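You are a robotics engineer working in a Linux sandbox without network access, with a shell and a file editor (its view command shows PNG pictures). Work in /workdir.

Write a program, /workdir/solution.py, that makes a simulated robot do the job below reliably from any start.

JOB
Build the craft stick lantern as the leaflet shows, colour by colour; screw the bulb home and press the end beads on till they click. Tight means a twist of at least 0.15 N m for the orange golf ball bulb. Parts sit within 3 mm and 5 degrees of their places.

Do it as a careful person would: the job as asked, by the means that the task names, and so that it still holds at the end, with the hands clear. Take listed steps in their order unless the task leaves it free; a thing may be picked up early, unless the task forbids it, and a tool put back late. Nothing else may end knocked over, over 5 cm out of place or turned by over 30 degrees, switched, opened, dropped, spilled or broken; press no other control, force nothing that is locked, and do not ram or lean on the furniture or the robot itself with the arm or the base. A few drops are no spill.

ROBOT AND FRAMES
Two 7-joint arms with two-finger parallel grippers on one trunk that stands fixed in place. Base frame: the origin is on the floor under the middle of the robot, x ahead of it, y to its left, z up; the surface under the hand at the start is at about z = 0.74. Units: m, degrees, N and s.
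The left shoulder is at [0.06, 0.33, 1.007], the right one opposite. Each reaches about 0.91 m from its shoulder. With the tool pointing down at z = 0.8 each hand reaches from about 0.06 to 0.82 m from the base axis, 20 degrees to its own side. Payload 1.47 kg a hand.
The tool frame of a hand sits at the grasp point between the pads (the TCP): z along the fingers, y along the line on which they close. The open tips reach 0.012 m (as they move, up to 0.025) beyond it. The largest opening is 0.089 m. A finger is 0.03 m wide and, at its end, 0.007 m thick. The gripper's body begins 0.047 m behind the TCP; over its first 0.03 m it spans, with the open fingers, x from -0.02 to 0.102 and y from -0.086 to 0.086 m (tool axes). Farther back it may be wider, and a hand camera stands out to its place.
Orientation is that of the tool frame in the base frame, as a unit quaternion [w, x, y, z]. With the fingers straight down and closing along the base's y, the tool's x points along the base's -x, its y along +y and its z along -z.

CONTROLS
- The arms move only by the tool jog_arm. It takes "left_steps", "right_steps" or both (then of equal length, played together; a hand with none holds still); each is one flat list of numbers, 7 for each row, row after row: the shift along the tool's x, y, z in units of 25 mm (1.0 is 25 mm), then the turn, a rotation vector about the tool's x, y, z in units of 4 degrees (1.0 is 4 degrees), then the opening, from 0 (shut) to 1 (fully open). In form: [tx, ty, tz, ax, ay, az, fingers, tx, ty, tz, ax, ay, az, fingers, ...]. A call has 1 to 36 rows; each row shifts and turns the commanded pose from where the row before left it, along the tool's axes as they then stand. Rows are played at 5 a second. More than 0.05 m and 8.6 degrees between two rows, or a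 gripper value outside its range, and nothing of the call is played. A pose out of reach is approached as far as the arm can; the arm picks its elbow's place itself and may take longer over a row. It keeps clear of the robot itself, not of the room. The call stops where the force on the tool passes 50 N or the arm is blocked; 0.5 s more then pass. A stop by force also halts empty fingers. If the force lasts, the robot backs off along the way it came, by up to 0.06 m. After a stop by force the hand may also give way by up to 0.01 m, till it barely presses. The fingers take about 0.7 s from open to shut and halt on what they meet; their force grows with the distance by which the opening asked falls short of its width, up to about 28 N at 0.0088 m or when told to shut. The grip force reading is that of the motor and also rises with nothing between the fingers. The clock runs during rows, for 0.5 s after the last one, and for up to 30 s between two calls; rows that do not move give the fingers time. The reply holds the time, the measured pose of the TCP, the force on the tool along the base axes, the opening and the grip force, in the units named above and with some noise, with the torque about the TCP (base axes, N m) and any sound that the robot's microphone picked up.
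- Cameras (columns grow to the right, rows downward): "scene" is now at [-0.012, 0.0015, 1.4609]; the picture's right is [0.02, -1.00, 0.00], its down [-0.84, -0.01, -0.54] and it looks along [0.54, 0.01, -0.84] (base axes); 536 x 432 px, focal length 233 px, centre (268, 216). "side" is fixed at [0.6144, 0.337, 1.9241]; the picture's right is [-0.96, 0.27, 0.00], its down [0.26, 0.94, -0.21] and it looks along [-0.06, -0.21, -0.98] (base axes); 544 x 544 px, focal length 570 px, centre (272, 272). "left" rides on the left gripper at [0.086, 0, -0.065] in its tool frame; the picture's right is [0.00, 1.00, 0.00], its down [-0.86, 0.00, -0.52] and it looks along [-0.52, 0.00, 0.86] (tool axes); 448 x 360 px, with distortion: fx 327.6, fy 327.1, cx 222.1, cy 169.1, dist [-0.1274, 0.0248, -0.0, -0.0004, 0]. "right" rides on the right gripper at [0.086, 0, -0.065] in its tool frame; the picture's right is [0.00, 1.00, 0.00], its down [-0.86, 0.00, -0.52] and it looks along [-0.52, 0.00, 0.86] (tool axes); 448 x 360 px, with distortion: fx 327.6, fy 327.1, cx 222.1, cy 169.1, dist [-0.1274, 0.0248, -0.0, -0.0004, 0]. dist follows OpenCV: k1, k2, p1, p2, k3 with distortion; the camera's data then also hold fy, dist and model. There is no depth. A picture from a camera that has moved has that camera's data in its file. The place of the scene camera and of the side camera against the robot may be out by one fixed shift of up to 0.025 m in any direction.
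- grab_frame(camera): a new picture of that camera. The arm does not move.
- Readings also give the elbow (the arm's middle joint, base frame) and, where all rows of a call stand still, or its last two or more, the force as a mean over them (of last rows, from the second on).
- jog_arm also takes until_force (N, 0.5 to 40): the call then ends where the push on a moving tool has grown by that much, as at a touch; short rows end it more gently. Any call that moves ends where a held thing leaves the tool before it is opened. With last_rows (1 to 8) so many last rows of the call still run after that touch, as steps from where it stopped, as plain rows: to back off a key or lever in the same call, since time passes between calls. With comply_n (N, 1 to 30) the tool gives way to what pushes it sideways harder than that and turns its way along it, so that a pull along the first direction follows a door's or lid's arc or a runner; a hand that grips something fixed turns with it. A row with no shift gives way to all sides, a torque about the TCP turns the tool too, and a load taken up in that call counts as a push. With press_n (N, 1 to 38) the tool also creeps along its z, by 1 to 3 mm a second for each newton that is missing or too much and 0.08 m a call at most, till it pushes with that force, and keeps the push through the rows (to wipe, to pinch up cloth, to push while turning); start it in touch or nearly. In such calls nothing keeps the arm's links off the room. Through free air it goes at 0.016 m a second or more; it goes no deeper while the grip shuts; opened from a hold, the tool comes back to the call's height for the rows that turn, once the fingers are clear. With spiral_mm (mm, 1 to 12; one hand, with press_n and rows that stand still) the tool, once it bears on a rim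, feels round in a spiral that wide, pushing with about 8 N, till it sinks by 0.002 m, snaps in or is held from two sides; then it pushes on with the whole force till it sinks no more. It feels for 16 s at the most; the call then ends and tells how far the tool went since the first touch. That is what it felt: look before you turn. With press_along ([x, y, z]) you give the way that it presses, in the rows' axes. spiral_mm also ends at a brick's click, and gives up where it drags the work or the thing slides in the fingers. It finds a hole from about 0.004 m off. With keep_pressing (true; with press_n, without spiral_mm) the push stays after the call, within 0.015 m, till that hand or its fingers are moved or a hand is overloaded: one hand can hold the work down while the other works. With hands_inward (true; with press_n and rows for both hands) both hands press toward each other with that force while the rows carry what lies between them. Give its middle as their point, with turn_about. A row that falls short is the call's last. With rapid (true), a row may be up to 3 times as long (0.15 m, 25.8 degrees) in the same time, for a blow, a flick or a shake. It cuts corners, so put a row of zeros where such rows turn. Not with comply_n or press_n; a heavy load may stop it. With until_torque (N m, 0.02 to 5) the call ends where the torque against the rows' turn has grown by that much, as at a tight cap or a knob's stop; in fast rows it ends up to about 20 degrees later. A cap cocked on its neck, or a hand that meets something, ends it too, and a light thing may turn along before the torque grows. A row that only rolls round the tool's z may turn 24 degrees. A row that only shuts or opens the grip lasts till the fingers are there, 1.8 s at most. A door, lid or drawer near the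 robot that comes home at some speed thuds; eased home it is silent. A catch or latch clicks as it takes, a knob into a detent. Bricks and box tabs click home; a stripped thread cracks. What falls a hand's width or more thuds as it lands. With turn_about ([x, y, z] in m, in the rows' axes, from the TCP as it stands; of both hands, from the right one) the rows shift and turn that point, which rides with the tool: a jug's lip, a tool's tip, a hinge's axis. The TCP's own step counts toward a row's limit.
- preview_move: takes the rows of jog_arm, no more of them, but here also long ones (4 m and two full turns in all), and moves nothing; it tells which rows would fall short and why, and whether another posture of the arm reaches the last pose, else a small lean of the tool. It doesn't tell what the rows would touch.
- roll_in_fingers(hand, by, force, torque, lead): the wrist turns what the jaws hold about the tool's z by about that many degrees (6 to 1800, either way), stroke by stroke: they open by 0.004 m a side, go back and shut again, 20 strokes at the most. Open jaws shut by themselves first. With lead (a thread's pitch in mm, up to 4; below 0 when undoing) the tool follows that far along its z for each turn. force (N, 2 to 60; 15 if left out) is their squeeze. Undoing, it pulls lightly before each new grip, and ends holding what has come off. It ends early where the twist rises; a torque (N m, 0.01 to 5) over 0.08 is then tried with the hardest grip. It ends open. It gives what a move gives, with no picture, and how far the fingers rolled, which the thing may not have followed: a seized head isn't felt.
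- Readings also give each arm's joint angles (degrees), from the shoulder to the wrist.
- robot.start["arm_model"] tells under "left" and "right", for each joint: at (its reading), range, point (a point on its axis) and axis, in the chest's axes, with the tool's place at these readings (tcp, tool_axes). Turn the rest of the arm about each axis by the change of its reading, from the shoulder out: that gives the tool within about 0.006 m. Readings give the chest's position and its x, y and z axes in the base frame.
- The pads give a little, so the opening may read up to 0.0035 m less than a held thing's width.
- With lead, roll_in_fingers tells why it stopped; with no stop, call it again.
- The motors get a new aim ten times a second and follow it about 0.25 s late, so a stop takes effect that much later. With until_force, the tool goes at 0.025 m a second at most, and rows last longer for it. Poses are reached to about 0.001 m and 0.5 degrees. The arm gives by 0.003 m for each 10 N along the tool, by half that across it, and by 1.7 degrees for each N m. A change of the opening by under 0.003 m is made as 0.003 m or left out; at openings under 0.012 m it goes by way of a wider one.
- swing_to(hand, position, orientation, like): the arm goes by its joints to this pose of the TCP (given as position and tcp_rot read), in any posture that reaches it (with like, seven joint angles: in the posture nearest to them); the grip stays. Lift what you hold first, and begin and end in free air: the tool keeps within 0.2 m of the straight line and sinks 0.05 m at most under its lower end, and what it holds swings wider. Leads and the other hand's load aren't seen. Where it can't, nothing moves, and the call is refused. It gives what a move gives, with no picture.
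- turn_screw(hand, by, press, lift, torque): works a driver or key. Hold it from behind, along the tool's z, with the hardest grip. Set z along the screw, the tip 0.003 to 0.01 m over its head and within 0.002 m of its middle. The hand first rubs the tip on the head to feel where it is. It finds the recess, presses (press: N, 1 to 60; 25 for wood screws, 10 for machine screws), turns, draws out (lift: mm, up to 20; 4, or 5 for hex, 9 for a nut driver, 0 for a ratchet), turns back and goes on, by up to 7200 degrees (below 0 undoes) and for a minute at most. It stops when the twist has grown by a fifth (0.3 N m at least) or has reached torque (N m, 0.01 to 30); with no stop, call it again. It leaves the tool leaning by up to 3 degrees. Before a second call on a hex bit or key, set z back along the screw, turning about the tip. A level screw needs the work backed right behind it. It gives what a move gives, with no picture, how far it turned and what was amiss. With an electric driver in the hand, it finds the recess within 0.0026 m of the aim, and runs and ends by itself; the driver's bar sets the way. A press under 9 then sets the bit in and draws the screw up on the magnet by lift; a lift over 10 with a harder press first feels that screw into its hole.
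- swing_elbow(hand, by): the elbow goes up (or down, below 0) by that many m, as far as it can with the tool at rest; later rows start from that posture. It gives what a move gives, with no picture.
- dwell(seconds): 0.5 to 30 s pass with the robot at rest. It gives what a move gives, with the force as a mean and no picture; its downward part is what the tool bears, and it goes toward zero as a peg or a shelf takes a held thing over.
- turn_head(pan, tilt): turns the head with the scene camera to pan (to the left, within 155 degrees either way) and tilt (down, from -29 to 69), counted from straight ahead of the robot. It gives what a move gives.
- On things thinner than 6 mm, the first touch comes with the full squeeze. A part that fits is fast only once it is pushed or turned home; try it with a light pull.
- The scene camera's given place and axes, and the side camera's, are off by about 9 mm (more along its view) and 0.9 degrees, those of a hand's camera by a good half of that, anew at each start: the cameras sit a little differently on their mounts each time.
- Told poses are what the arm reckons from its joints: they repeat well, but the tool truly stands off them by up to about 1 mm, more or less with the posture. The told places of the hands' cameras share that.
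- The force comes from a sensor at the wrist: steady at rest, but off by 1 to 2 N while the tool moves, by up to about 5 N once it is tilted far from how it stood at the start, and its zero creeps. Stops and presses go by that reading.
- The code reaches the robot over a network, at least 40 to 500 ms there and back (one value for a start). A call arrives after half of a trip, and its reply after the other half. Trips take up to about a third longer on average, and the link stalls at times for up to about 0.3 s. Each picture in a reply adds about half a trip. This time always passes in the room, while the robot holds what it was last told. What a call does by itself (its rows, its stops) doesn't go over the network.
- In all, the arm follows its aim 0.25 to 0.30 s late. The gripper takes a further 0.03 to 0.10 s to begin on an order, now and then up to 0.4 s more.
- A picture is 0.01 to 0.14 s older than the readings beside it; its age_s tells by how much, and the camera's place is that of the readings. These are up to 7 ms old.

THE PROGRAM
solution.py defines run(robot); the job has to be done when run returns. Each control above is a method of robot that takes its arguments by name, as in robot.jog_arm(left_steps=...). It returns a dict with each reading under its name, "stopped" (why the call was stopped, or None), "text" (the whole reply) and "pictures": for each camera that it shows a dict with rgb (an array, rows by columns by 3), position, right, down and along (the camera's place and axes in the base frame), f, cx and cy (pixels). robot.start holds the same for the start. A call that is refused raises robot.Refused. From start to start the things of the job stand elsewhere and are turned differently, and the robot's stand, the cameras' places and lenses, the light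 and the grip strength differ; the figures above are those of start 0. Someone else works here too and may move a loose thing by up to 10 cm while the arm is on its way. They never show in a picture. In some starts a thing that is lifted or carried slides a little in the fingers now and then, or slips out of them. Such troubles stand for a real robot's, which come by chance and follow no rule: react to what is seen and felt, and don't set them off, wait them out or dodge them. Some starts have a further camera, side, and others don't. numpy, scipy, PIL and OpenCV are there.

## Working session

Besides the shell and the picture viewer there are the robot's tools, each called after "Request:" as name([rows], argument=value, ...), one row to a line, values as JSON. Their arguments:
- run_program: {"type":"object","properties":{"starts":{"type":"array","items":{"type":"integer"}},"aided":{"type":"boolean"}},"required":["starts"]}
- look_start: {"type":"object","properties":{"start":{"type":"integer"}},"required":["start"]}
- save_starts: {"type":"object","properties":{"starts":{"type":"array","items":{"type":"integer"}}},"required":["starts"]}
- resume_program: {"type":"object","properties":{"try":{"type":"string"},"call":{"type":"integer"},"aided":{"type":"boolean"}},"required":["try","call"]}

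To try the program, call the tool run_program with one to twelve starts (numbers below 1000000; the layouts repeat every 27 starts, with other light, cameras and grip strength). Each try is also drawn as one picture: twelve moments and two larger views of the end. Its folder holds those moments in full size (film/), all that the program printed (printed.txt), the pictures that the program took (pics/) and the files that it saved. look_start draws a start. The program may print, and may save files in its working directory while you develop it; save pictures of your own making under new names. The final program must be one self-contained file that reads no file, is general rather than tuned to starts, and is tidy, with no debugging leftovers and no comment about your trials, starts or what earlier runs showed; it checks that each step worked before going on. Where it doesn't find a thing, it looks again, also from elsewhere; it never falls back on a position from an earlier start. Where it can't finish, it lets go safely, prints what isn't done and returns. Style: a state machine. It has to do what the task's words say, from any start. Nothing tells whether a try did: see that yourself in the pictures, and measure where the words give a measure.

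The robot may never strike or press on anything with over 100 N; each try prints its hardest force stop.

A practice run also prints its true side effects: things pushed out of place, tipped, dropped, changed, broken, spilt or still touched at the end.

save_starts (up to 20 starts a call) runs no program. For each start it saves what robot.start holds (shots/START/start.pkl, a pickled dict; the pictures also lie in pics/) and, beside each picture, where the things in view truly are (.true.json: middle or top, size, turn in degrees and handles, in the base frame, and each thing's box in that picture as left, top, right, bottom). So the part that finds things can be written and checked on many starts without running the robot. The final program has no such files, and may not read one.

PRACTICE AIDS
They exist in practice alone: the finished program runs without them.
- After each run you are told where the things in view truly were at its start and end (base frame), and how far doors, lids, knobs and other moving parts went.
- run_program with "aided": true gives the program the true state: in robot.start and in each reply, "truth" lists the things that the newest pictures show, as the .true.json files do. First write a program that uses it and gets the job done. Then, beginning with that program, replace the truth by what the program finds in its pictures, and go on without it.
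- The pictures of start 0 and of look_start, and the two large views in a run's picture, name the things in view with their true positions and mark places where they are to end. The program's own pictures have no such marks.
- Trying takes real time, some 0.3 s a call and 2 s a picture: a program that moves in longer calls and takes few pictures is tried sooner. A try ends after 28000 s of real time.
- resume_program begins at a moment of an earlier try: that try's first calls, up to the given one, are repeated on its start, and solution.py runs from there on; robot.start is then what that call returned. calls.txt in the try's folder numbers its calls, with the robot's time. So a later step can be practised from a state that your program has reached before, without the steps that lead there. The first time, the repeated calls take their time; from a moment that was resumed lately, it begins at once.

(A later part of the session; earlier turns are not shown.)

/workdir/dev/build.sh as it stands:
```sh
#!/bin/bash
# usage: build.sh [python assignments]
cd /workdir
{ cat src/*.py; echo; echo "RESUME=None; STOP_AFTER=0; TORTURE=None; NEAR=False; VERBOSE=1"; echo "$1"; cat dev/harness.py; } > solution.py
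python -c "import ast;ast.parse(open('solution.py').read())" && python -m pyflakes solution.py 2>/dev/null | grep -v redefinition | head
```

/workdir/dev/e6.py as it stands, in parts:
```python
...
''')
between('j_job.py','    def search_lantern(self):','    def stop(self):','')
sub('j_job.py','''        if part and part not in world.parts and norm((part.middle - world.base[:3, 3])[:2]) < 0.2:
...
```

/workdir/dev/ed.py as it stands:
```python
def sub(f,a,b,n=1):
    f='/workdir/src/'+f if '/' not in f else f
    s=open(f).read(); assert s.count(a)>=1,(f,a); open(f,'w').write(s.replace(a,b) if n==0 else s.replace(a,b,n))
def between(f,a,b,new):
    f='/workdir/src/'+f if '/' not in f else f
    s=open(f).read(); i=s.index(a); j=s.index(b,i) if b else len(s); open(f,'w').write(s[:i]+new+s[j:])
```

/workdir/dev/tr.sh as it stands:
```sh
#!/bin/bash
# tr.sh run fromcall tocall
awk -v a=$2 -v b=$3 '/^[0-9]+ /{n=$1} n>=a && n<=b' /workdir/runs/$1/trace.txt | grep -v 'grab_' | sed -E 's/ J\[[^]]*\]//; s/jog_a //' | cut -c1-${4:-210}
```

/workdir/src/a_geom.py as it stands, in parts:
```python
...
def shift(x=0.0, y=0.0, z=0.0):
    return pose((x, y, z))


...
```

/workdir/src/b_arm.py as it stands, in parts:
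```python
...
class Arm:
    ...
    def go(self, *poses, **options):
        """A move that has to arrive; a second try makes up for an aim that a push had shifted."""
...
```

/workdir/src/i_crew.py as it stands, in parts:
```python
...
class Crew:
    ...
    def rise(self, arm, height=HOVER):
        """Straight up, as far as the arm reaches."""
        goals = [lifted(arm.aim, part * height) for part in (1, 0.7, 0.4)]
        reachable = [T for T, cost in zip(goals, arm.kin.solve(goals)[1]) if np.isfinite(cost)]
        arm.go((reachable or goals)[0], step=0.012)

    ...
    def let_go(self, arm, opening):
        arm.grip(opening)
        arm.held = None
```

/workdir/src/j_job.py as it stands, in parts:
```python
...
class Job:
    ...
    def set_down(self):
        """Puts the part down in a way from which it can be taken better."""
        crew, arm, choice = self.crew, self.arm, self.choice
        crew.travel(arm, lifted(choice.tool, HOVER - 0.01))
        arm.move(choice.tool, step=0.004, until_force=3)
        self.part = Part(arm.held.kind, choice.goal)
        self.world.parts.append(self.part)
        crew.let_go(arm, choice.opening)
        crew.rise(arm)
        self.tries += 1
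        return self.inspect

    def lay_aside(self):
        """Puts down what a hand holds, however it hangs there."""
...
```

```bash
cd /workdir; dev/tr.sh 032_start3012 498 640 170 | grep -v "^[0-9]* \(swing\|jog_a\|right=1\|left_=1\)" | head -120
```

```text
== choose yellow slat call 498 t 852.1 tries 0
== inspect yellow slat call 498 t 852.1 tries 0
  part [510.  243.4 753.6] ypr [48.4 -0.9 92. ] axis [ 0.75 -0.66 -0.03]
== make_out yellow slat call 508 t 867.1 tries 0
  stray [ 234.9 -174.6   11. ] ypr [-84.3  -3.8  61.9]
== pick yellow slat call 521 t 886.4 tries 1
  pickplan [0.522 0.233 0.758] 15.8 left False [ 0.02  0.07 -1.  ]
528 left_=8 until=4 t=905.3 l p[0.5417, 0.259, 0.784] z[ 0.02  0.08 -1.  ] F[-0.4, -0.2, -0.9] T[0.03, -0.07, 0.0] g 0.0229
532 left_=5 t=909.5 l p[0.5414, 0.2588, 0.8345] z[ 0.02  0.07 -1.  ] F[-0.2, -0.2, -0.6] T[0.02, -0.05, 0.0] g 0.0033
  held [27.3  8.2 36.5] ypr [  0.2   0.1 119.7] world [518.2 245.9 796.1] ypr [-130.2    3.9  -62.4] rel [ 234.2 -181.6   55.8] ypr [ 95.4   3.9 -62.4]
== route yellow slat call 534 t 910.4 tries 1
  choice 7.8 [421.7 250.7 769.4] ypr [  90.2   -0.2 -119.7]
== set_down yellow slat call 534 t 910.4 tries 1
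535 left_=36 t=920.0 l p[0.4281, 0.2521, 0.8134] z[-0.84  0.01 -0.54] F[-0.3, -0.1, -0.5] T[-0.02, 0.01, -0.02] g 0.0033
536 left_=3 t=921.4 l p[0.4222, 0.2507, 0.8098] z[-0.87 -0.   -0.49] F[-0.5, 0.1, -0.4] T[-0.03, 0.0, -0.01] g 0.0033
539 left_=5 t=927.0 l p[0.4224, 0.2503, 0.8201] z[-0.87 -0.   -0.49] F[-0.8, 0.0, -0.3] T[-0.03, -0.02, -0.01] g 0.0128
== inspect yellow slat call 539 t 927.0 tries 2
  part [394.  278.  740.3] ypr [90.  0.  0.] axis [0. 0. 1.]
== make_out yellow slat call 543 t 931.7 tries 2
  stray None
== choose yellow slat call 558 t 955.0 tries 3
== inspect yellow slat call 558 t 955.0 tries 3
  part [383.4 286.3 755.7] ypr [  87.    -0.5 -180. ] axis [ 0.    0.01 -1.  ]
== pick yellow slat call 567 t 970.5 tries 3
  pickplan [0.383 0.286 0.742] 14.5 right False [ 0.01  0.27 -0.96]
575 right=8 until=4 t=1002.1 r p[0.3808, 0.226, 0.7729] z[ 0.02  0.27 -0.96] F[0.5, -0.4, 0.4] T[0.03, 0.09, 0.02] g 0.0284
579 right=5 t=1006.2 r p[0.3809, 0.2254, 0.8228] z[ 0.02  0.27 -0.96] F[0.4, -0.5, 0.2] T[0.03, 0.05, 0.01] g 0.0147
  held [54.2 -0.1 31.9] ypr [ -0.3 -15.4   0.5] world [383.8 286.1 806.3] ypr [  87.3   -0.1 -179.6] rel [ 356.9 -113.7   66. ] ypr [ -47.1   -0.1 -179.7]
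== route yellow slat call 581 t 1007.2 tries 3
  choice 13.6 [441.4  39.4 985.8] ypr [172.7  63.3 -83.9]
== hand_over yellow slat call 581 t 1007.2 tries 3
582 right=36 t=1016.1 r p[0.458, 0.0064, 1.0154] z[-0.03  0.89 -0.46] F[0.3, 0.0, 0.2] T[-0.06, -0.01, 0.03] g 0.0147
583 right=3 t=1017.4 r p[0.4603, -0.0002, 1.0398] z[-0.    0.91 -0.42] F[0.3, 0.2, 0.2] T[-0.07, -0.01, 0.03] g 0.0147
  held [53.7 -0.2 32.6] ypr [ -0.4 -15.7   0.3] world [433.5   9.8 983.9] ypr [-167.1   60.8  113.5] rel [124.8  44.  243.7] ypr [ 58.6  60.8 113.6]
588 left_=2 t=1023.7 l p[0.4547, 0.0987, 0.9831] z[-0.21 -0.98  0.04] F[-0.5, -0.1, 0.0] T[-0.05, 0.0, 0.11] g 0.0341
591 left_=2 t=1026.1 l p[0.445, 0.07, 0.9784] z[-0.19 -0.98  0.08] F[-0.3, -0.4, 0.1] T[-0.04, 0.01, 0.09] g 0.0341
594 left_=8 until=4 t=1029.6 l p[0.4394, 0.0413, 0.9812] z[-0.19 -0.98  0.08] F[-0.5, -0.4, 0.0] T[-0.05, 0.0, 0.11] g 0.0341
597 right=6 t=1033.8 r p[0.46, -0.0821, 1.077] z[-0.    0.91 -0.42] F[0.3, 0.1, 0.4] T[-0.07, -0.01, 0.04] g 0.0299
  held [ 1.2  0.7 31.7] ypr [  0.1  -8.  179.8] world [433.8  10.4 982.5] ypr [-165.8   60.5  114.3] rel [125.   43.5 242.2] ypr [ 59.8  60.5 114.3]
== route yellow slat call 601 t 1039.1 tries 3
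  choice 6.6 [ 391.8 -230.9  771.5] ypr [ -59.9   -8.  -179.8]
== set_down yellow slat call 601 t 1039.1 tries 3
602 left_=36 t=1048.0 l p[0.4024, -0.1326, 0.8509] z[-0.22 -0.09 -0.97] F[-0.5, 0.2, -0.1] T[-0.05, -0.06, 0.01] g 0.018
606 left_=5 t=1057.0 l p[0.391, -0.2301, 0.822] z[ 0.07 -0.12 -0.99] F[-0.2, -0.4, -0.4] T[0.03, -0.05, 0.02] g 0.0279
== inspect yellow slat call 606 t 1057.0 tries 4
  part [ 393.9 -234.4  739.2] ypr [120.1  -0.3   0. ] axis [ 0. -0.  1.]
== pick yellow slat call 613 t 1065.2 tries 4
  pickplan [ 0.394 -0.234  0.753] 0.0 left True [-0.  0. -1.]
619 left_=8 until=4 t=1074.0 l p[0.3912, -0.2294, 0.7675] z[-0.01  0.   -1.  ] F[-0.3, 0.1, -0.5] T[-0.03, -0.05, 0.01] g 0.0299
623 left_=5 t=1078.3 l p[0.3905, -0.2288, 0.8179] z[-0.01  0.   -1.  ] F[-0.4, -0.2, -0.3] T[0.0, -0.07, 0.01] g 0.0176
  held [ 6.6  0.6 27.4] ypr [   0.2    0.3 -179.6] world [ 393.2 -234.7  790.4] ypr [-60.1   0.1   0.3] rel [-21.8 244.   50.2] ypr [165.5   0.1   0.3]
== route yellow slat call 625 t 1079.2 tries 4
  choice 0.0 [589.1 -95.3 855.6] ypr [ 44.6   0.3 179.7]
== mount yellow slat call 625 t 1079.2 tries 4
626 left_=33 t=1087.5 l p[0.5472, -0.0522, 0.938] z[ 0. -0. -1.] F[-0.5, -0.4, -0.8] T[0.03, -0.07, 0.01] g 0.0176
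  held [ 6.5  0.6 27.3] ypr [   0.2    0.3 -179.5] world [552.4 -47.9 910.8] ypr [44.2 -0.3  0.3] rel [  0.3  -0.4 170.6] ypr [-90.2  -0.3   0.3]
  base [552.3 -48.5 740.6] ypr [134.2  -0.   -0. ] sc 0.42 china:24/1.00 foot:45/0.47 green:196/0.87 orange:30/0.93 post:198/0.91 red:175/0.93 yellow:195/0.91
629 left_=4 t=1090.3 l p[0.5892, -0.0954, 0.9269] z[ 0.   -0.01 -1.  ] F[-0.3, -0.3, -0.4] T[0.02, -0.05, 0.01] g 0.0176
  held [ 6.5  0.4 27.3] ypr [   0.2    0.3 -178.8] world [593.9 -91.1 899.5] ypr [44.2  0.1  0.8] rel [-59.5  -0.2 159. ] ypr [-90.    0.1   0.8]
  base [552.4 -48.4 740.6] ypr [134.1  -0.   -0.1] sc 0.40 china:93/1.00 foot:83/0.63 green:360/0.91 hole:18/0.72 orange:129/0.90 post:236/0.92 red:277/0.91 white:48/0.69
632 left_=3 t=1093.0 l p[0.5887, -0.0961, 0.9183] z[ 0.01 -0.02 -1.  ] F[-0.6, -0.3, -0.7] T[0.03, -0.09, 0.01] g 0.0176
  held [ 6.5  0.3 27.3] ypr [   0.2    0.4 -178.6] world [594.7 -91.8 870.9] ypr [44.2  0.   0.3] rel [-60.5  -0.3 130.4] ypr [-89.9   0.1   0.2]
636 left_=9 until=7 t=1099.5 l p[0.589, -0.0962, 0.8564] z[ 0.01 -0.02 -1.  ] F[-0.3, 0.7, 0.5] T[0.04, -0.08, -0.05] g 0.0176
638 left_=8 t=1103.0 l p[0.5881, -0.0959, 0.9437] z[ 0.01 -0.02 -1.  ] F[0.2, -0.1, -0.6] T[-0.01, 0.03, 0.01] g 0.0255
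== check yellow slat call 638 t 1103.0 tries 4
  base [552.4 -48.2 740.6] ypr [134.3  -0.    0. ] sc 0.41 brown:60/0.98 china:64/1.00 foot:33/0.76 green:187/0.93 hole:12/0.67 orange:91/0.88 post:66/0.98 red:60/0.68 wh
  seat [-0.  -0.6  1.9] ypr [-0.1 -0.7  0.5]
== done yellow slat call 640 t 1103.9 tries 4
```

```bash
cd /workdir/dev; cat > e8.py <<'E'
from ed import *
sub('j_job.py','''        crew.let_go(arm, choice.opening)
        crew.rise(arm)
        self.tries += 1
        return self.inspect
''','''        crew.let_go(arm, choice.opening)
        arm.go(arm.aim @ shift(z=-0.012), step=0.006)
        crew.rise(arm)
        self.tries += 1
        return self.inspect
''')
E
python e8.py; ./build.sh "TORTURE=('slat',6)"
```

```text
(no output)
```

Request:
run_program(starts=[80,83,85,88])

```text
start 80: the program ran to its end; ended at 1029 s after 509 calls; force stops 0; side effects: none; picture: runs/033_start80/film.png
truly, at the start (base frame, m): lantern base middle [0.521, 0.019, 0.813], turned -19.0 degrees; green slat middle [0.598, 0.355, 0.756], turned -90.0 degrees; green slat middle [0.527, -0.277, 0.756], turned 117.0 degrees; yellow slat middle [0.486, 0.301, 0.752], turned -103.0 degrees; yellow slat middle [0.753, 0.304, 0.752], turned 107.0 degrees; red slat middle [0.635, -0.242, 0.756], turned -90.0 degrees; red slat middle [0.641, 0.355, 0.756], turned -90.0 degrees; green slat middle [0.425, -0.256, 0.748], turned 68.0 degrees; green slat middle [0.555, 0.355, 0.756], turned -90.0 degrees; yellow slat middle [0.604, 0.217, 0.756], turned -168.0 degrees; yellow slat middle [0.678, -0.242, 0.756], turned -90.0 degrees; red slat middle [0.685, 0.355, 0.756], turned -90.0 degrees; red slat middle [0.592, -0.242, 0.756], turned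 -90.0 degrees; handle frame middle [0.792, 0.107, 0.769], turned 156.0 degrees; orange golf ball bulb middle [0.623, -0.352, 0.785], turned 90.0 degrees; blue end bead middle [0.721, -0.187, 0.757], turned 90.0 degrees
truly, at the end (base frame, m): lantern base middle [0.521, 0.019, 0.813], turned -19.0 degrees; green slat middle [0.598, 0.355, 0.756], turned -90.0 degrees; green slat middle [0.527, -0.277, 0.756], turned 117.0 degrees; yellow slat middle [0.486, 0.301, 0.752], turned -103.0 degrees; yellow slat middle [0.753, 0.304, 0.752], turned 107.0 degrees; red slat middle [0.388, 0.159, 0.748], turned -30.0 degrees; red slat middle [0.645, 0.385, 0.756], turned -90.0 degrees; green slat middle [0.406, -0.254, 0.748], turned 69.0 degrees; green slat middle [0.555, 0.355, 0.756], turned -90.0 degrees; yellow slat middle [0.602, 0.217, 0.752], turned -160.0 degrees; yellow slat middle [0.678, -0.242, 0.756], turned -90.0 degrees; red slat middle [0.688, 0.323, 0.756], turned -90.0 degrees; red slat middle [0.464, 0.04, 0.776], turned 71.0 degrees; handle frame middle [0.792, 0.107, 0.769], turned 156.0 degrees; orange golf ball bulb middle [0.623, -0.352, 0.785], turned 90.0 degrees; blue end bead middle [0.711, -0.216, 0.757], turned 91.0 degrees
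torture red slat
[67] forced drag
[72] drag red slat
[79] forced drag
[84] drag red slat
[107] drop [ 0.69 -0.14  0.86]
[121] make_out red slat
[152] hand_over red slat
[157] lay_aside red slat
[161] search red slat
[182] drop [ 0.45 -0.24  0.83]
pick: the fingers did not close on the red slat as they should
[228] make_out red slat
[262] hand_over red slat
[266] lay_aside red slat
[271] search red slat
[295] drop [0.54 0.22 0.83]
[309] make_out red slat
[324] drop [0.58 0.22 0.81]
[337] make_out red slat
[351] drop [0.56 0.25 0.84]
[395] hand_over red slat
[401] set_down red slat
[423] drop [ 0.72 -0.17  0.84]
[466] hand_over red slat
[472] set_down red slat
The lantern is built.
calls 509 time 1028.8 built 1

start 83: the program ran to its end; ended at 1044 s after 556 calls; force stops 0; side effects: none; picture: runs/033_start83/film.png
truly, at the start (base frame, m): lantern base middle [0.512, -0.073, 0.813], turned 83.0 degrees; green slat middle [0.589, 0.264, 0.756], turned -87.0 degrees; green slat middle [0.423, -0.363, 0.748], turned -116.0 degrees; yellow slat middle [0.503, 0.259, 0.756], turned -87.0 degrees; yellow slat middle [0.719, 0.272, 0.756], turned -87.0 degrees; red slat middle [0.645, -0.34, 0.756], turned -88.0 degrees; red slat middle [0.632, 0.267, 0.756], turned -87.0 degrees; green slat middle [0.528, -0.325, 0.756], turned -66.0 degrees; green slat middle [0.546, 0.262, 0.756], turned -87.0 degrees; yellow slat middle [0.539, 0.123, 0.752], turned -28.0 degrees; yellow slat middle [0.687, -0.328, 0.756], turned 100.0 degrees; red slat middle [0.675, 0.269, 0.756], turned -87.0 degrees; red slat middle [0.602, -0.342, 0.756], turned -88.0 degrees; handle frame middle [0.803, 0.0, 0.769], turned -100.0 degrees; orange golf ball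 bulb middle [0.654, -0.485, 0.767], turned -135.0 degrees; blue end bead middle [0.748, -0.29, 0.757], turned 20.0 degrees
truly, at the end (base frame, m): lantern base middle [0.512, -0.074, 0.813], turned 83.0 degrees; green slat middle [0.587, 0.264, 0.756], turned -86.0 degrees; green slat middle [0.423, -0.363, 0.748], turned -116.0 degrees; yellow slat middle [0.503, 0.259, 0.756], turned -87.0 degrees; yellow slat middle [0.719, 0.272, 0.756], turned -87.0 degrees; red slat middle [0.583, 0.265, 0.759], turned -10.0 degrees; red slat middle [0.452, -0.067, 0.776], turned -97.0 degrees; green slat middle [0.529, -0.324, 0.756], turned -66.0 degrees; green slat middle [0.547, 0.262, 0.756], turned -87.0 degrees; yellow slat middle [0.54, 0.123, 0.752], turned -28.0 degrees; yellow slat middle [0.687, -0.328, 0.756], turned 99.0 degrees; red slat middle [0.538, 0.205, 0.764], turned -171.0 degrees; red slat middle [0.599, -0.311, 0.756], turned -85.0 degrees; handle frame middle [0.803, 0.0, 0.769], turned -100.0 degrees; orange golf ball bulb middle [0.654, -0.485, 0.767], turned -136.0 degrees; blue end bead middle [0.748, -0.29, 0.757], turned 20.0 degrees
torture red slat
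[69] forced drag
[75] drag red slat
[82] forced drag
[87] drag red slat
[109] drop [0.51 0.3  0.84]
[125] search red slat
[149] drop [0.42 0.25 0.86]
[196] hand_over red slat
[202] set_down red slat
pick: the red slat is not where it was
[235] make_out red slat
[259] set_down red slat
[284] set_down red slat
[304] make_out red slat
[319] drop [0.56 0.27 0.85]
[344] drop [0.54 0.2  0.81]
[359] search red slat
mount: the right hand did not get through: stopped in row 14 (right hand): the held thing left the tool; the commanded pose is now the measured one
[394] make_out red slat
[411] drop [ 0.66 -0.24  0.85]
[426] search red slat
[447] make_out red slat
[481] hand_over red slat
[487] set_down red slat
mount: the left hand did not get through: stopped in row 8 (left hand): the held thing left the tool; the commanded pose is now the measured one
[524] make_out red slat
The lantern is built.
calls 556 time 1043.5 built 1

start 85: the program ran to its end; ended at 1091 s after 670 calls; force stops 0; side effects: none; picture: runs/033_start85/film.png
truly, at the start (base frame, m): lantern base middle [0.481, 0.051, 0.813], turned 128.0 degrees; green slat middle [0.598, 0.355, 0.756], turned -90.0 degrees; green slat middle [0.502, -0.235, 0.756], turned -91.0 degrees; yellow slat middle [0.512, 0.355, 0.756], turned -90.0 degrees; yellow slat middle [0.728, 0.355, 0.756], turned -90.0 degrees; red slat middle [0.632, -0.237, 0.756], turned -91.0 degrees; red slat middle [0.641, 0.355, 0.756], turned -90.0 degrees; green slat middle [0.35, -0.225, 0.748], turned -88.0 degrees; green slat middle [0.555, 0.355, 0.756], turned -90.0 degrees; yellow slat middle [0.62, 0.235, 0.756], turned 0.0 degrees; yellow slat middle [0.675, -0.238, 0.756], turned -91.0 degrees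; red slat middle [0.685, 0.355, 0.756], turned -90.0 degrees; red slat middle [0.588, -0.237, 0.756], turned -91.0 degrees; handle frame middle [0.777, 0.092, 0.769], turned -148.0 degrees; orange golf ball bulb middle [0.619, -0.347, 0.785], turned 89.0 degrees; blue end bead middle [0.749, -0.11, 0.749], turned -103.0 degrees
truly, at the end (base frame, m): lantern base middle [0.481, 0.051, 0.813], turned 128.0 degrees; green slat middle [0.584, 0.356, 0.756], turned -103.0 degrees; green slat middle [0.501, -0.235, 0.756], turned -91.0 degrees; yellow slat middle [0.514, 0.355, 0.756], turned -88.0 degrees; yellow slat middle [0.728, 0.355, 0.756], turned -90.0 degrees; red slat middle [0.574, -0.073, 0.748], turned 100.0 degrees; red slat middle [0.635, 0.384, 0.756], turned -110.0 degrees; green slat middle [0.35, -0.225, 0.748], turned -88.0 degrees; green slat middle [0.554, 0.355, 0.756], turned -91.0 degrees; yellow slat middle [0.62, 0.235, 0.756], turned 0.0 degrees; yellow slat middle [0.675, -0.238, 0.756], turned -91.0 degrees; red slat middle [0.443, 0.098, 0.776], turned 38.0 degrees; red slat middle [0.589, -0.237, 0.756], turned -92.0 degrees; handle frame middle [0.777, 0.092, 0.769], turned -148.0 degrees; orange golf ball bulb middle [0.619, -0.347, 0.785], turned 89.0 degrees; blue end bead middle [0.749, -0.11, 0.749], turned -103.0 degrees
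torture red slat
[68] forced drag
[73] drag red slat
[80] forced drag
[84] drag red slat
pick: the fingers did not close on the red slat as they should
[122] make_out red slat
[128] search red slat
[150] make_out red slat
[182] hand_over red slat
[188] set_down red slat
[211] drop [ 0.64 -0.16  0.83]
[236] drop [ 0.56 -0.16  0.82]
set_down: the right hand did not get through: stopped in row 8 (right hand): the held thing left the tool; the commanded pose is now the measured one
[274] make_out red slat
[294] set_down red slat
[316] drop [ 0.48 -0.2   0.83]
[322] search red slat
[342] make_out red slat
[359] set_down red slat
[381] drop [0.62 0.28 0.83]
[387] search red slat
[409] make_out red slat
[421] search red slat
[440] make_out red slat
[472] hand_over red slat
[478] set_down red slat
[500] drop [0.48 0.34 0.85]
[518] search red slat
pick: the right hand did not get through: stopped in row 5 (right hand): the held thing left the tool; the commanded pose is now the measured one
[557] search red slat
[601] hand_over red slat
[607] set_down red slat
[629] drop [0.65 0.17 0.82]
[642] make_out red slat
The lantern is built.
calls 670 time 1091.0 built 1

start 88: the program ran to its end; ended at 1106 s after 595 calls; force stops 0; side effects: none; picture: runs/033_start88/film.png
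truly, at the start (base frame, m): lantern base middle [0.519, -0.136, 0.813], turned -174.0 degrees; green slat middle [0.601, 0.253, 0.756], turned -92.0 degrees; green slat middle [0.353, -0.317, 0.748], turned 56.0 degrees; yellow slat middle [0.504, 0.288, 0.756], turned 93.0 degrees; yellow slat middle [0.654, 0.066, 0.748], turned -179.0 degrees; red slat middle [0.642, -0.358, 0.756], turned -92.0 degrees; red slat middle [0.644, 0.252, 0.756], turned -92.0 degrees; green slat middle [0.556, -0.356, 0.756], turned -92.0 degrees; green slat middle [0.558, 0.254, 0.756], turned -92.0 degrees; yellow slat middle [0.513, 0.115, 0.752], turned 82.0 degrees; yellow slat middle [0.686, -0.359, 0.756], turned -92.0 degrees; red slat middle [0.758, 0.229, 0.752], turned -94.0 degrees; red slat middle [0.599, -0.357, 0.756], turned -92.0 degrees; handle frame middle [0.731, -0.058, 0.773], turned 2.0 degrees; orange golf ball bulb middle [0.584, -0.472, 0.767], turned 97.0 degrees; blue end bead middle [0.752, -0.288, 0.757], turned -94.0 degrees
truly, at the end (base frame, m): lantern base middle [0.519, -0.136, 0.813], turned -174.0 degrees; green slat middle [0.601, 0.253, 0.756], turned -92.0 degrees; green slat middle [0.353, -0.317, 0.748], turned 56.0 degrees; yellow slat middle [0.469, 0.159, 0.754], turned 43.0 degrees; yellow slat middle [0.411, 0.209, 0.748], turned 60.0 degrees; red slat middle [0.642, -0.358, 0.756], turned -92.0 degrees; red slat middle [0.644, 0.252, 0.756], turned -92.0 degrees; green slat middle [0.556, -0.356, 0.756], turned -92.0 degrees; green slat middle [0.558, 0.257, 0.756], turned -92.0 degrees; yellow slat middle [0.579, -0.13, 0.776], turned 96.0 degrees; yellow slat middle [0.686, -0.359, 0.756], turned -92.0 degrees; red slat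 middle [0.758, 0.229, 0.752], turned -94.0 degrees; red slat middle [0.599, -0.357, 0.756], turned -92.0 degrees; handle frame middle [0.731, -0.058, 0.773], turned 2.0 degrees; orange golf ball bulb middle [0.584, -0.472, 0.767], turned 97.0 degrees; blue end bead middle [0.752, -0.288, 0.757], turned -94.0 degrees
torture yellow slat
[102] hand_over yellow slat
[108] set_down yellow slat
[115] forced drag
[120] drag yellow slat
[139] make_out yellow slat
[146] forced drag
drag: no hand can get there
[168] drop [0.72 0.04 0.83]
pick: the left hand did not get through: stopped in row 5 (left hand): the held thing left the tool; the commanded pose is now the measured one
[203] search yellow slat
[244] hand_over yellow slat
[249] set_down yellow slat
[270] drop [0.6  0.08 0.84]
[285] make_out yellow slat
[300] drop [0.65 0.21 0.84]
[315] search yellow slat
[336] drop [0.56 0.18 0.86]
[351] search yellow slat
[393] hand_over yellow slat
[399] set_down yellow slat
[420] drop [0.55 0.1  0.84]
[435] search yellow slat
[478] hand_over yellow slat
[484] set_down yellow slat
[505] drop [0.53 0.15 0.85]
[520] search yellow slat
[542] make_out yellow slat
[560] set_down yellow slat
The lantern is built.
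calls 595 time 1105.5 built 1
```

```bash
cd /workdir; dev/tr.sh 033_start80 121 182 170 | grep -v "^[0-9]* \(swing\|jog_a\|right=1\|left_=1\)" | head -60; echo; dev/tr.sh 033_start83 196 305 170 | grep -v "^[0-9]* \(swing\|jog_a\|right=\|left_=\)" | head -60
```

```text
  stray [-180.5   60.6   15. ] ypr [178.7   0.1 180. ]
== pick red slat call 121 t 253.9 tries 1
  pickplan [ 0.672 -0.097  0.742] 14.4 right False [-0.24  0.09 -0.97]
127 right=8 until=4 t=282.8 r p[0.6154, -0.0766, 0.7743] z[-0.24  0.09 -0.97] F[0.1, -0.5, 0.1] T[0.07, 0.02, -0.02] g 0.0284
131 right=5 t=288.1 r p[0.6156, -0.0767, 0.8241] z[-0.24  0.09 -0.97] F[0.2, -0.3, 0.0] T[0.06, 0.04, -0.02] g 0.0148
  held [63.1 -0.   0.9] ypr [-0.1 15.2  0.1] world [672.4 -97.9 806.8] ypr [ -20.3   -0.1 -179.9] rel [-181.6   60.9   66.1] ypr [ 178.8   -0.1 -179.9]
== route red slat call 133 t 289.1 tries 1
  choice 13.7 [ 499.7   54.3 1091.4] ypr [173.   63.  -84.2]
== hand_over red slat call 133 t 289.1 tries 1
134 right=36 t=298.6 r p[0.4616, 0.0013, 1.0289] z[-0.02  0.9  -0.44] F[0.3, 0.3, -0.5] T[0.04, 0.04, 0.01] g 0.0148
135 right=2 t=299.9 r p[0.4593, 0.0003, 1.0406] z[ 0.    0.91 -0.42] F[0.3, 0.1, -0.4] T[0.04, 0.03, 0.0] g 0.0148
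  held [62.8  0.   1.1] ypr [-0.1 15.4  0.1] world [ 490.5   24.3 1089.5] ypr [  13.2  -60.7 -113.6] rel [ 30.3   5.  348.9] ypr [-147.6  -60.6 -113.6]
140 left_=2 t=307.4 l p[0.5108, 0.1133, 1.0883] z[-0.21 -0.98  0.04] F[-0.1, 0.5, -0.4] T[-0.06, 0.02, 0.03] g 0.034
143 left_=2 t=310.4 l p[0.5047, 0.0846, 1.0879] z[-0.21 -0.98  0.05] F[0.3, 0.5, -0.2] T[-0.04, 0.01, -0.02] g 0.034
146 left_=8 until=4 t=314.6 l p[0.4979, 0.0556, 1.0891] z[-0.21 -0.98  0.05] F[0.2, 0.2, -0.3] T[-0.05, 0.02, -0.02] g 0.034
149 right=6 t=319.7 r p[0.4593, -0.0815, 1.0792] z[ 0.    0.91 -0.42] F[0.4, 0.1, -0.2] T[0.05, 0.04, 0.01] g 0.03
  held [ 2.5  0.1 31.2] ypr [-179.9   10.4  179.8] world [ 490.3   25.4 1088.5] ypr [  15.2  -60.3 -115.8] rel [ 30.8   4.  348. ] ypr [-145.6  -60.3 -115.8]
== route red slat call 152 t 323.8 tries 1
  choice inf None
== lay_aside red slat call 152 t 323.8 tries 1
153 left_=36 t=334.0 l p[0.3834, -0.0903, 0.8565] z[ 0.02 -0.14 -0.99] F[0.2, 0.4, -0.1] T[-0.06, 0.04, -0.01] g 0.0181
154 left_=4 t=335.7 l p[0.3756, -0.1111, 0.8749] z[ 0.09 -0.16 -0.98] F[0.1, 0.2, 0.0] T[-0.04, 0.03, -0.01] g 0.0181
155 left_=21 until=3 t=341.2 l p[0.3758, -0.1115, 0.7707] z[ 0.09 -0.15 -0.98] F[0.1, 0.2, -0.1] T[-0.04, 0.01, -0.01] g 0.0181 STOP stopped in row 21 (left hand): the fo
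157 left_=5 t=344.6 l p[0.3759, -0.1104, 0.8206] z[ 0.09 -0.15 -0.98] F[0.0, 0.3, -0.2] T[-0.05, 0.0, -0.01] g 0.0377
== search red slat call 157 t 344.6 tries 2
== choose red slat call 161 t 350.3 tries 2
== inspect red slat call 161 t 350.3 tries 2
  part [ 635.  -242.3  748.4] ypr [89.7  0.1  0. ] axis [0. 0. 1.]
== pick red slat call 167 t 362.4 tries 2
  pickplan [ 0.635 -0.242  0.762] 1.4 right True [-0. -0. -1.]
173 right=8 until=4 t=376.8 r p[0.6351, -0.2482, 0.7761] z[-0.  0. -1.] F[-0.2, -0.6, -0.2] T[0.11, -0.02, -0.01] g 0.03
177 right=5 t=381.9 r p[0.6348, -0.2484, 0.8271] z[-0.  0. -1.] F[-0.5, -0.8, -0.6] T[0.12, -0.08, -0.01] g 0.0181
  held [ 6.5  0.3 27.9] ypr [ -0.1   0.4 179.5] world [ 635.  -241.8  799.2] ypr [89.7 -0.4 -0.4] rel [-193.5  209.1   58.7] ypr [-71.2  -0.3  -0.4]
== route red slat call 179 t 383.0 tries 2
  choice 0.9 [462.1  33.  842.1] ypr [  70.8    0.4 -179.5]
== mount red slat call 179 t 383.0 tries 2
180 right=36 t=392.5 r p[0.4702, -0.2372, 0.829] z[ 0.16 -0.07 -0.98] F[-0.4, -0.7, 0.2] T[0.11, -0.04, 0.0] g 0.0176
181 right=6 t=394.6 r p[0.4447, -0.2374, 0.8447] z[ 0.18 -0.07 -0.98] F[-0.4, -0.8, -0.3] T[0.13, -0.05, 0.01] g 0.0176
== recover red slat call 182 t 396.1 tries 0

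  held [ 3.9  0.1 31.7] ypr [180.    9.5 180. ] world [ 492.1   24.2 1087.4] ypr [  13.2  -60.8 -113.3] rel [ 31.  -94.4 347.1] ypr [-160.1  -60.8 -113.2]
== route red slat call 196 t 403.7 tries 0
  choice 7.8 [381.9 108.4 771.1] ypr [-150.    -9.5  180. ]
== set_down red slat call 196 t 403.7 tries 0
== inspect red slat call 202 t 423.7 tries 1
  part [375.2 103.8 740.1] ypr [29.9  0.  -0. ] axis [0. 0. 1.]
== pick red slat call 209 t 432.6 tries 1
  pickplan [0.375 0.104 0.754] 1.3 left True [-0.15 -0.09 -0.98]
!! pick the red slat is not where it was
== recover red slat call 213 t 439.1 tries 2
== take_stock red slat call 214 t 440.7 tries 2
== choose red slat call 217 t 443.2 tries 2
== inspect red slat call 217 t 443.2 tries 2
  part [535.3 364.2 748.8] ypr [69.1 -0.2  0. ] axis [-0. -0.  1.]
== make_out red slat call 221 t 450.1 tries 2
  stray None
== choose red slat call 235 t 474.9 tries 3
== inspect red slat call 235 t 474.9 tries 3
  part [514.8 294.5 751.3] ypr [153.9   0.1  -0. ] axis [-0.  0.  1.]
== pick red slat call 241 t 491.9 tries 3
  pickplan [0.515 0.295 0.765] 10.5 left False [-0.45  0.22 -0.87]
  held [60.1  0.4  2.5] ypr [  0.   30.2 179.9] world [514.7 294.6 801.2] ypr [-26.1  -0.3  -0. ] rel [  41.5 -365.8   61.3] ypr [160.8  -0.2   0. ]
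== route red slat call 254 t 511.3 tries 3
  choice 7.5 [308.2 197.6 772.8] ypr [ -29.9   30.2 -179.8]
== set_down red slat call 254 t 511.3 tries 3
== inspect red slat call 259 t 525.2 tries 4
  part [352.2 171.5 740.4] ypr [149.9   0.2   0. ] axis [-0.  0.  1.]
== pick red slat call 267 t 536.9 tries 4
  pickplan [0.352 0.172 0.754] 9.0 left False [-0.15  0.09 -0.99]
  held [-38.5   0.2  37.4] ypr [  0.1  10.3 179.4] world [351.7 171.6 790.5] ypr [-30.2  -0.4  -0.7] rel [ 188.5 -224.1   50.6] ypr [156.7  -0.4  -0.6]
== route red slat call 279 t 554.4 tries 4
  choice 7.5 [412.6  81.7 770.2] ypr [ -29.8   10.3 -179.4]
== set_down red slat call 279 t 554.4 tries 4
== inspect red slat call 284 t 563.6 tries 5
  part [370.3 104.2 741.3] ypr [151.6  -1.7  -0. ] axis [ 0.03 -0.01  1.  ]
== make_out red slat call 291 t 572.9 tries 5
  stray [ 162.1 -161.2    8.5] ypr [157.5   7.1   0.1]
== pick red slat call 304 t 592.8 tries 6
  pickplan [0.372 0.105 0.762] 1.0 left True [-0.11  0.06 -0.99]
```

```bash
cd /workdir/dev; ./build.sh "TORTURE=(('bead','bead','bulb','handle frame'),5)"
```

```text
(no output)
```

Request:
run_program(starts=[90,93,95,97,99,101])

```text
start 90: the program ran to its end; ended at 489 s after 263 calls; force stops 0; side effects: none; picture: runs/034_start90/film.png
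truly, at the start (base frame, m): lantern base middle [0.546, 0.082, 0.813], turned 26.0 degrees; green slat middle [0.648, 0.374, 0.756], turned -87.0 degrees; green slat middle [0.463, -0.152, 0.748], turned -75.0 degrees; yellow slat middle [0.562, 0.37, 0.756], turned -87.0 degrees; yellow slat middle [0.777, 0.381, 0.756], turned -87.0 degrees; red slat middle [0.692, -0.19, 0.756], turned -90.0 degrees; red slat middle [0.691, 0.377, 0.756], turned -87.0 degrees; green slat middle [0.605, -0.19, 0.756], turned -90.0 degrees; green slat middle [0.605, 0.372, 0.756], turned -87.0 degrees; yellow slat middle [0.676, 0.256, 0.756], turned 3.0 degrees; yellow slat middle [0.735, -0.19, 0.756], turned -90.0 degrees; red slat middle [0.734, 0.379, 0.756], turned -87.0 degrees; red slat middle [0.648, -0.19, 0.756], turned -90.0 degrees; handle frame middle [0.866, 0.161, 0.769], turned 142.0 degrees; orange golf ball bulb middle [0.626, -0.319, 0.767], turned 18.0 degrees; blue end bead middle [0.834, -0.108, 0.749], turned -13.0 degrees
truly, at the end (base frame, m): lantern base middle [0.546, 0.082, 0.813], turned 26.0 degrees; green slat middle [0.648, 0.374, 0.756], turned -87.0 degrees; green slat middle [0.45, -0.156, 0.748], turned -75.0 degrees; yellow slat middle [0.562, 0.37, 0.756], turned -87.0 degrees; yellow slat middle [0.777, 0.381, 0.756], turned -87.0 degrees; red slat middle [0.692, -0.19, 0.756], turned -90.0 degrees; red slat middle [0.691, 0.377, 0.756], turned -87.0 degrees; green slat middle [0.605, -0.19, 0.756], turned -91.0 degrees; green slat middle [0.605, 0.372, 0.756], turned -87.0 degrees; yellow slat middle [0.676, 0.256, 0.756], turned 3.0 degrees; yellow slat middle [0.735, -0.19, 0.756], turned -90.0 degrees; red slat middle [0.734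, 0.379, 0.756], turned -87.0 degrees; red slat middle [0.647, -0.19, 0.756], turned -89.0 degrees; handle frame middle [0.386, -0.001, 0.765], turned 150.0 degrees; orange golf ball bulb middle [0.626, -0.319, 0.767], turned 18.0 degrees; blue end bead middle [0.834, -0.108, 0.749], turned -13.0 degrees
torture handle frame
[87] set_down handle frame
[110] drop [0.44 0.31 0.82]
[139] drop [ 0.65 -0.15  0.81]
[145] search handle frame
[166] drop [ 0.49 -0.16  0.81]
[179] make_out handle frame
[194] drop [ 0.75 -0.07  0.83]
[209] make_out handle frame
[230] drop [ 0.47 -0.17  0.83]
[244] make_out handle frame
Not done: 1 x handle frame.
[261] lay_aside handle frame
calls 263 time 488.7 built 0

start 93: the program ran to its end; ended at 697 s after 414 calls; force stops 0; side effects: none; picture: runs/034_start93/film.png
truly, at the start (base frame, m): lantern base middle [0.485, -0.121, 0.813], turned -155.0 degrees; green slat middle [0.587, 0.264, 0.756], turned -85.0 degrees; green slat middle [0.401, -0.317, 0.748], turned -46.0 degrees; yellow slat middle [0.501, 0.256, 0.756], turned -85.0 degrees; yellow slat middle [0.729, 0.297, 0.752], turned -101.0 degrees; red slat middle [0.642, -0.34, 0.756], turned -90.0 degrees; red slat middle [0.63, 0.267, 0.756], turned -85.0 degrees; green slat middle [0.555, -0.34, 0.756], turned -90.0 degrees; green slat middle [0.544, 0.26, 0.756], turned -85.0 degrees; yellow slat middle [0.51, 0.151, 0.752], turned 6.0 degrees; yellow slat middle [0.685, -0.34, 0.756], turned -90.0 degrees; red slat middle [0.674, 0.297, 0.756], turned -84.0 degrees; red slat middle [0.599, -0.34, 0.756], turned -90.0 degrees; handle frame middle [0.708, 0.012, 0.769], turned 92.0 degrees; orange golf ball bulb middle [0.759, -0.465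, 0.762], turned 80.0 degrees; blue end bead middle [0.728, -0.285, 0.757], turned 90.0 degrees
truly, at the end (base frame, m): lantern base middle [0.485, -0.121, 0.813], turned -155.0 degrees; green slat middle [0.587, 0.264, 0.756], turned -85.0 degrees; green slat middle [0.401, -0.317, 0.748], turned -46.0 degrees; yellow slat middle [0.501, 0.256, 0.756], turned -85.0 degrees; yellow slat middle [0.729, 0.297, 0.752], turned -101.0 degrees; red slat middle [0.642, -0.34, 0.756], turned -90.0 degrees; red slat middle [0.63, 0.267, 0.756], turned -85.0 degrees; green slat middle [0.555, -0.34, 0.756], turned -90.0 degrees; green slat middle [0.544, 0.26, 0.756], turned -85.0 degrees; yellow slat middle [0.513, 0.15, 0.752], turned 4.0 degrees; yellow slat middle [0.683, -0.34, 0.756], turned -90.0 degrees; red slat middle [0.674, 0.297, 0.756], turned -84.0 degrees; red slat middle [0.598, -0.34, 0.756], turned -90.0 degrees; handle frame middle [0.337, 0.158, 0.765], turned 150.0 degrees; orange golf ball bulb middle [0.759, -0.465, 0.762], turned 80.0 degrees; blue end bead middle [0.728, -0.285, 0.757], turned 90.0 degrees
torture handle frame
[82] drop [0.46 0.12 0.81]
[95] make_out handle frame
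[110] drop [0.62 0.06 0.83]
[126] make_out handle frame
pick: the fingers meet something beside the handle frame
[157] drop [ 0.67 -0.03  0.81]
[171] make_out handle frame
[186] drop [ 0.64 -0.27  0.82]
[199] make_out handle frame
[202] search handle frame
pick: the fingers meet something beside the handle frame
pick: the handle frame is not where it was
pick: the handle frame is not where it was
pick: the handle frame is not where it was
[288] make_out handle frame
pick: the handle frame is not where it was
[317] make_out handle frame
pick: the handle frame is not where it was
pick: the handle frame is not where it was
[358] make_out handle frame
pick: the handle frame is not where it was
[387] drop [0.69 0.07 0.82]
Not done: 1 x handle frame.
[413] lay_aside handle frame
calls 414 time 697.2 built 0

start 95: the program ran to its end; ended at 720 s after 385 calls; force stops 0; side effects: none; picture: runs/034_start95/film.png
truly, at the start (base frame, m): lantern base middle [0.554, 0.166, 0.813], turned -116.0 degrees; green slat middle [0.657, 0.456, 0.756], turned -97.0 degrees; green slat middle [0.507, -0.127, 0.752], turned -46.0 degrees; yellow slat middle [0.571, 0.466, 0.756], turned -97.0 degrees; yellow slat middle [0.776, 0.313, 0.752], turned 86.0 degrees; red slat middle [0.686, -0.132, 0.756], turned -87.0 degrees; red slat middle [0.7, 0.451, 0.756], turned -97.0 degrees; green slat middle [0.6, -0.136, 0.756], turned -87.0 degrees; green slat middle [0.614, 0.461, 0.756], turned -97.0 degrees; yellow slat middle [0.665, 0.334, 0.756], turned -7.0 degrees; yellow slat middle [0.73, -0.13, 0.756], turned -87.0 degrees; red slat middle [0.743, 0.446, 0.756], turned -97.0 degrees; red slat middle [0.643, -0.134, 0.756], turned -87.0 degrees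; handle frame middle [0.904, 0.185, 0.769], turned 9.0 degrees; orange golf ball bulb middle [0.68, -0.243, 0.785], turned 93.0 degrees; blue end bead middle [0.77, -0.073, 0.757], turned 93.0 degrees
truly, at the end (base frame, m): lantern base middle [0.554, 0.166, 0.813], turned -116.0 degrees; green slat middle [0.657, 0.456, 0.756], turned -97.0 degrees; green slat middle [0.455, -0.136, 0.748], turned -46.0 degrees; yellow slat middle [0.571, 0.466, 0.756], turned -97.0 degrees; yellow slat middle [0.777, 0.313, 0.752], turned 86.0 degrees; red slat middle [0.686, -0.132, 0.756], turned -87.0 degrees; red slat middle [0.394, -0.162, 0.748], turned 120.0 degrees; green slat middle [0.4, 0.024, 0.748], turned 120.0 degrees; green slat middle [0.614, 0.461, 0.756], turned -97.0 degrees; yellow slat middle [0.665, 0.334, 0.756], turned -7.0 degrees; yellow slat middle [0.73, -0.13, 0.756], turned -87.0 degrees; red slat middle [0.746, 0.446, 0.756], turned -95.0 degrees; red slat middle [0.647, -0.134, 0.756], turned -90.0 degrees; handle frame middle [0.904, 0.185, 0.769], turned 9.0 degrees; orange golf ball bulb middle [0.68, -0.243, 0.785], turned 93.0 degrees; blue end bead middle [0.453, 0.495, 0.749], turned -16.0 degrees
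torture bead
[87] drop [ 0.67 -0.11  0.83]
[93] search bead
[117] drop [ 0.57 -0.06  0.85]
[145] clear_away bead
[149] lay_aside bead
[153] search bead
[180] drop [0.46 0.01 0.83]
[202] make_out bead
[219] drop [0.68 0.35 0.83]
[225] search bead
[250] clear_away bead
[256] lay_aside bead
[260] search bead
[281] clear_away bead
[286] lay_aside bead
[290] search bead
[322] drop [ 0.61 -0.13  0.81]
[352] set_down bead
Not done: 4 x bead.
[384] lay_aside bead
calls 385 time 719.8 built 0

start 97: the program ran to its end; ended at 450 s after 238 calls; force stops 0; side effects: none; picture: runs/034_start97/film.png
truly, at the start (base frame, m): lantern base middle [0.483, 0.03, 0.813], turned 11.0 degrees; green slat middle [0.598, 0.355, 0.756], turned -90.0 degrees; green slat middle [0.401, -0.265, 0.748], turned 73.0 degrees; yellow slat middle [0.512, 0.355, 0.756], turned -90.0 degrees; yellow slat middle [0.728, 0.355, 0.756], turned -90.0 degrees; red slat middle [0.651, -0.203, 0.756], turned -91.0 degrees; red slat middle [0.641, 0.355, 0.756], turned -90.0 degrees; green slat middle [0.542, -0.223, 0.756], turned 81.0 degrees; green slat middle [0.555, 0.355, 0.756], turned -90.0 degrees; yellow slat middle [0.647, 0.197, 0.752], turned 52.0 degrees; yellow slat middle [0.695, -0.203, 0.756], turned -91.0 degrees; red slat middle [0.685, 0.355, 0.756], turned -90.0 degrees; red slat middle [0.608, -0.202, 0.756], turned -91.0 degrees; handle frame middle [0.819, 0.111, 0.769], turned 36.0 degrees; orange golf ball bulb middle [0.602, -0.332, 0.767], turned 97.0 degrees; blue end bead middle [0.739, -0.149, 0.757], turned 89.0 degrees
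truly, at the end (base frame, m): lantern base middle [0.483, 0.03, 0.813], turned 11.0 degrees; green slat middle [0.599, 0.355, 0.756], turned -90.0 degrees; green slat middle [0.401, -0.265, 0.748], turned 73.0 degrees; yellow slat middle [0.512, 0.355, 0.756], turned -90.0 degrees; yellow slat middle [0.728, 0.355, 0.756], turned -90.0 degrees; red slat middle [0.651, -0.203, 0.756], turned -91.0 degrees; red slat middle [0.641, 0.355, 0.756], turned -90.0 degrees; green slat middle [0.542, -0.223, 0.756], turned 81.0 degrees; green slat middle [0.555, 0.355, 0.756], turned -90.0 degrees; yellow slat middle [0.647, 0.197, 0.752], turned 53.0 degrees; yellow slat middle [0.695, -0.203, 0.756], turned -91.0 degrees; red slat middle [0.685, 0.355, 0.756], turned -90.0 degrees; red slat middle [0.608, -0.202, 0.756], turned -91.0 degrees; handle frame middle [0.349, -0.124, 0.778], turned 90.0 degrees; orange golf ball bulb middle [0.606, -0.331, 0.767], turned 56.0 degrees; blue end bead middle [0.739, -0.149, 0.757], turned 89.0 degrees
torture handle frame
[82] drop [ 0.69 -0.13  0.81]
[96] make_out handle frame
[99] search handle frame
[121] drop [ 0.43 -0.29  0.83]
[148] drop [0.58 0.23 0.82]
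[162] make_out handle frame
[176] drop [ 0.68 -0.01  0.83]
[190] make_out handle frame
[205] drop [0.52 0.25 0.82]
[219] make_out handle frame
Not done: 1 x handle frame.
[237] lay_aside handle frame
calls 238 time 450.1 built 0

start 99: the program ran to its end; ended at 884 s after 421 calls; force stops 0; side effects: none; picture: runs/034_start99/film.png
truly, at the start (base frame, m): lantern base middle [0.529, -0.051, 0.813], turned 53.0 degrees; green slat middle [0.586, 0.31, 0.756], turned -81.0 degrees; green slat middle [0.51, -0.294, 0.756], turned -88.0 degrees; yellow slat middle [0.5, 0.296, 0.756], turned -81.0 degrees; yellow slat middle [0.748, 0.225, 0.752], turned -63.0 degrees; red slat middle [0.64, -0.289, 0.756], turned -88.0 degrees; red slat middle [0.628, 0.317, 0.756], turned -81.0 degrees; green slat middle [0.553, -0.293, 0.756], turned -88.0 degrees; green slat middle [0.543, 0.303, 0.756], turned -81.0 degrees; yellow slat middle [0.563, 0.168, 0.752], turned 37.0 degrees; yellow slat middle [0.683, -0.288, 0.756], turned -88.0 degrees; red slat middle [0.671, 0.324, 0.756], turned -81.0 degrees; red slat middle [0.596, -0.291, 0.756], turned -88.0 degrees; handle frame middle [0.846, 0.023, 0.769], turned 110.0 degrees; orange golf ball bulb middle [0.597, -0.465, 0.759], turned -94.0 degrees; blue end bead middle [0.734, -0.235, 0.757], turned 133.0 degrees
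truly, at the end (base frame, m): lantern base middle [0.529, -0.051, 0.813], turned 53.0 degrees; green slat middle [0.586, 0.31, 0.756], turned -81.0 degrees; green slat middle [0.508, -0.294, 0.756], turned -90.0 degrees; yellow slat middle [0.5, 0.296, 0.756], turned -81.0 degrees; yellow slat middle [0.748, 0.225, 0.752], turned -63.0 degrees; red slat middle [0.64, -0.289, 0.756], turned -88.0 degrees; red slat middle [0.628, 0.317, 0.756], turned -81.0 degrees; green slat middle [0.556, -0.292, 0.756], turned -86.0 degrees; green slat middle [0.543, 0.303, 0.756], turned -81.0 degrees; yellow slat middle [0.563, 0.168, 0.752], turned 37.0 degrees; yellow slat middle [0.683, -0.288, 0.756], turned -88.0 degrees; red slat middle [0.671, 0.324, 0.756], turned -81.0 degrees; red slat middle [0.597, -0.291, 0.756], turned -88.0 degrees; handle frame middle [0.846, 0.023, 0.769], turned 110.0 degrees; orange golf ball bulb middle [0.597, -0.465, 0.759], turned -94.0 degrees; blue end bead middle [0.734, -0.235, 0.757], turned 133.0 degrees
torture bead
[85] drop [ 0.48 -0.26  0.82]
[91] search bead
[118] drop [ 0.5  -0.28  0.81]
[133] search bead
[159] drop [ 0.41 -0.24  0.83]
[165] search bead
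[197] set_down bead
[225] drop [ 0.53 -0.34  0.84]
clear_away: the fingers meet something beside the bead
clear_away: the fingers meet something beside the bead
[292] clear_away bead
[296] lay_aside bead
[300] search bead
[332] set_down bead
[357] drop [0.41 0.33 0.81]
[363] search bead
[389] set_down bead
Not done: 4 x bead.
[420] lay_aside bead
calls 421 time 883.9 built 0

start 101: the program ran to its end; ended at 439 s after 227 calls; force stops 0; side effects: none; picture: runs/034_start101/film.png
truly, at the start (base frame, m): lantern base middle [0.529, 0.124, 0.813], turned 67.0 degrees; green slat middle [0.596, 0.475, 0.756], turned -95.0 degrees; green slat middle [0.512, -0.14, 0.756], turned -90.0 degrees; yellow slat middle [0.51, 0.482, 0.756], turned -95.0 degrees; yellow slat middle [0.725, 0.463, 0.756], turned -95.0 degrees; red slat middle [0.679, -0.303, 0.748], turned 0.0 degrees; red slat middle [0.639, 0.471, 0.756], turned -95.0 degrees; green slat middle [0.555, -0.14, 0.756], turned -90.0 degrees; green slat middle [0.553, 0.478, 0.756], turned -95.0 degrees; yellow slat middle [0.683, 0.338, 0.756], turned -2.0 degrees; yellow slat middle [0.685, -0.14, 0.756], turned -90.0 degrees; red slat middle [0.682, 0.467, 0.756], turned -95.0 degrees; red slat middle [0.598, -0.14, 0.756], turned -90.0 degrees; handle frame middle [0.853, 0.189, 0.769], turned 101.0 degrees; orange golf ball bulb middle [0.63, -0.25, 0.785], turned 90.0 degrees; blue end bead middle [0.745, -0.104, 0.757], turned 166.0 degrees
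truly, at the end (base frame, m): lantern base middle [0.529, 0.124, 0.813], turned 67.0 degrees; green slat middle [0.596, 0.475, 0.756], turned -95.0 degrees; green slat middle [0.513, -0.139, 0.756], turned -91.0 degrees; yellow slat middle [0.509, 0.483, 0.756], turned -95.0 degrees; yellow slat middle [0.726, 0.463, 0.756], turned -95.0 degrees; red slat middle [0.679, -0.303, 0.748], turned 0.0 degrees; red slat middle [0.639, 0.471, 0.756], turned -95.0 degrees; green slat middle [0.555, -0.14, 0.756], turned -90.0 degrees; green slat middle [0.553, 0.478, 0.756], turned -95.0 degrees; yellow slat middle [0.683, 0.338, 0.756], turned -2.0 degrees; yellow slat middle [0.685, -0.14, 0.756], turned -90.0 degrees; red slat middle [0.682, 0.467, 0.756], turned -95.0 degrees; red slat middle [0.598, -0.14, 0.756], turned -90.0 degrees; handle frame middle [0.371, -0.204, 0.765], turned -120.0 degrees; orange golf ball bulb middle [0.63, -0.25, 0.785], turned 90.0 degrees; blue end bead middle [0.745, -0.104, 0.757], turned 166.0 degrees
torture handle frame
[86] drop [ 0.45 -0.1   0.82]
[100] make_out handle frame
[117] drop [0.44 0.49 0.8 ]
[141] drop [0.64 0.35 0.81]
[165] drop [0.73 0.08 0.83]
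[179] make_out handle frame
[201] drop [ 0.45 -0.13  0.82]
Not done: 1 x handle frame.
[226] lay_aside handle frame
calls 227 time 438.6 built 0
```

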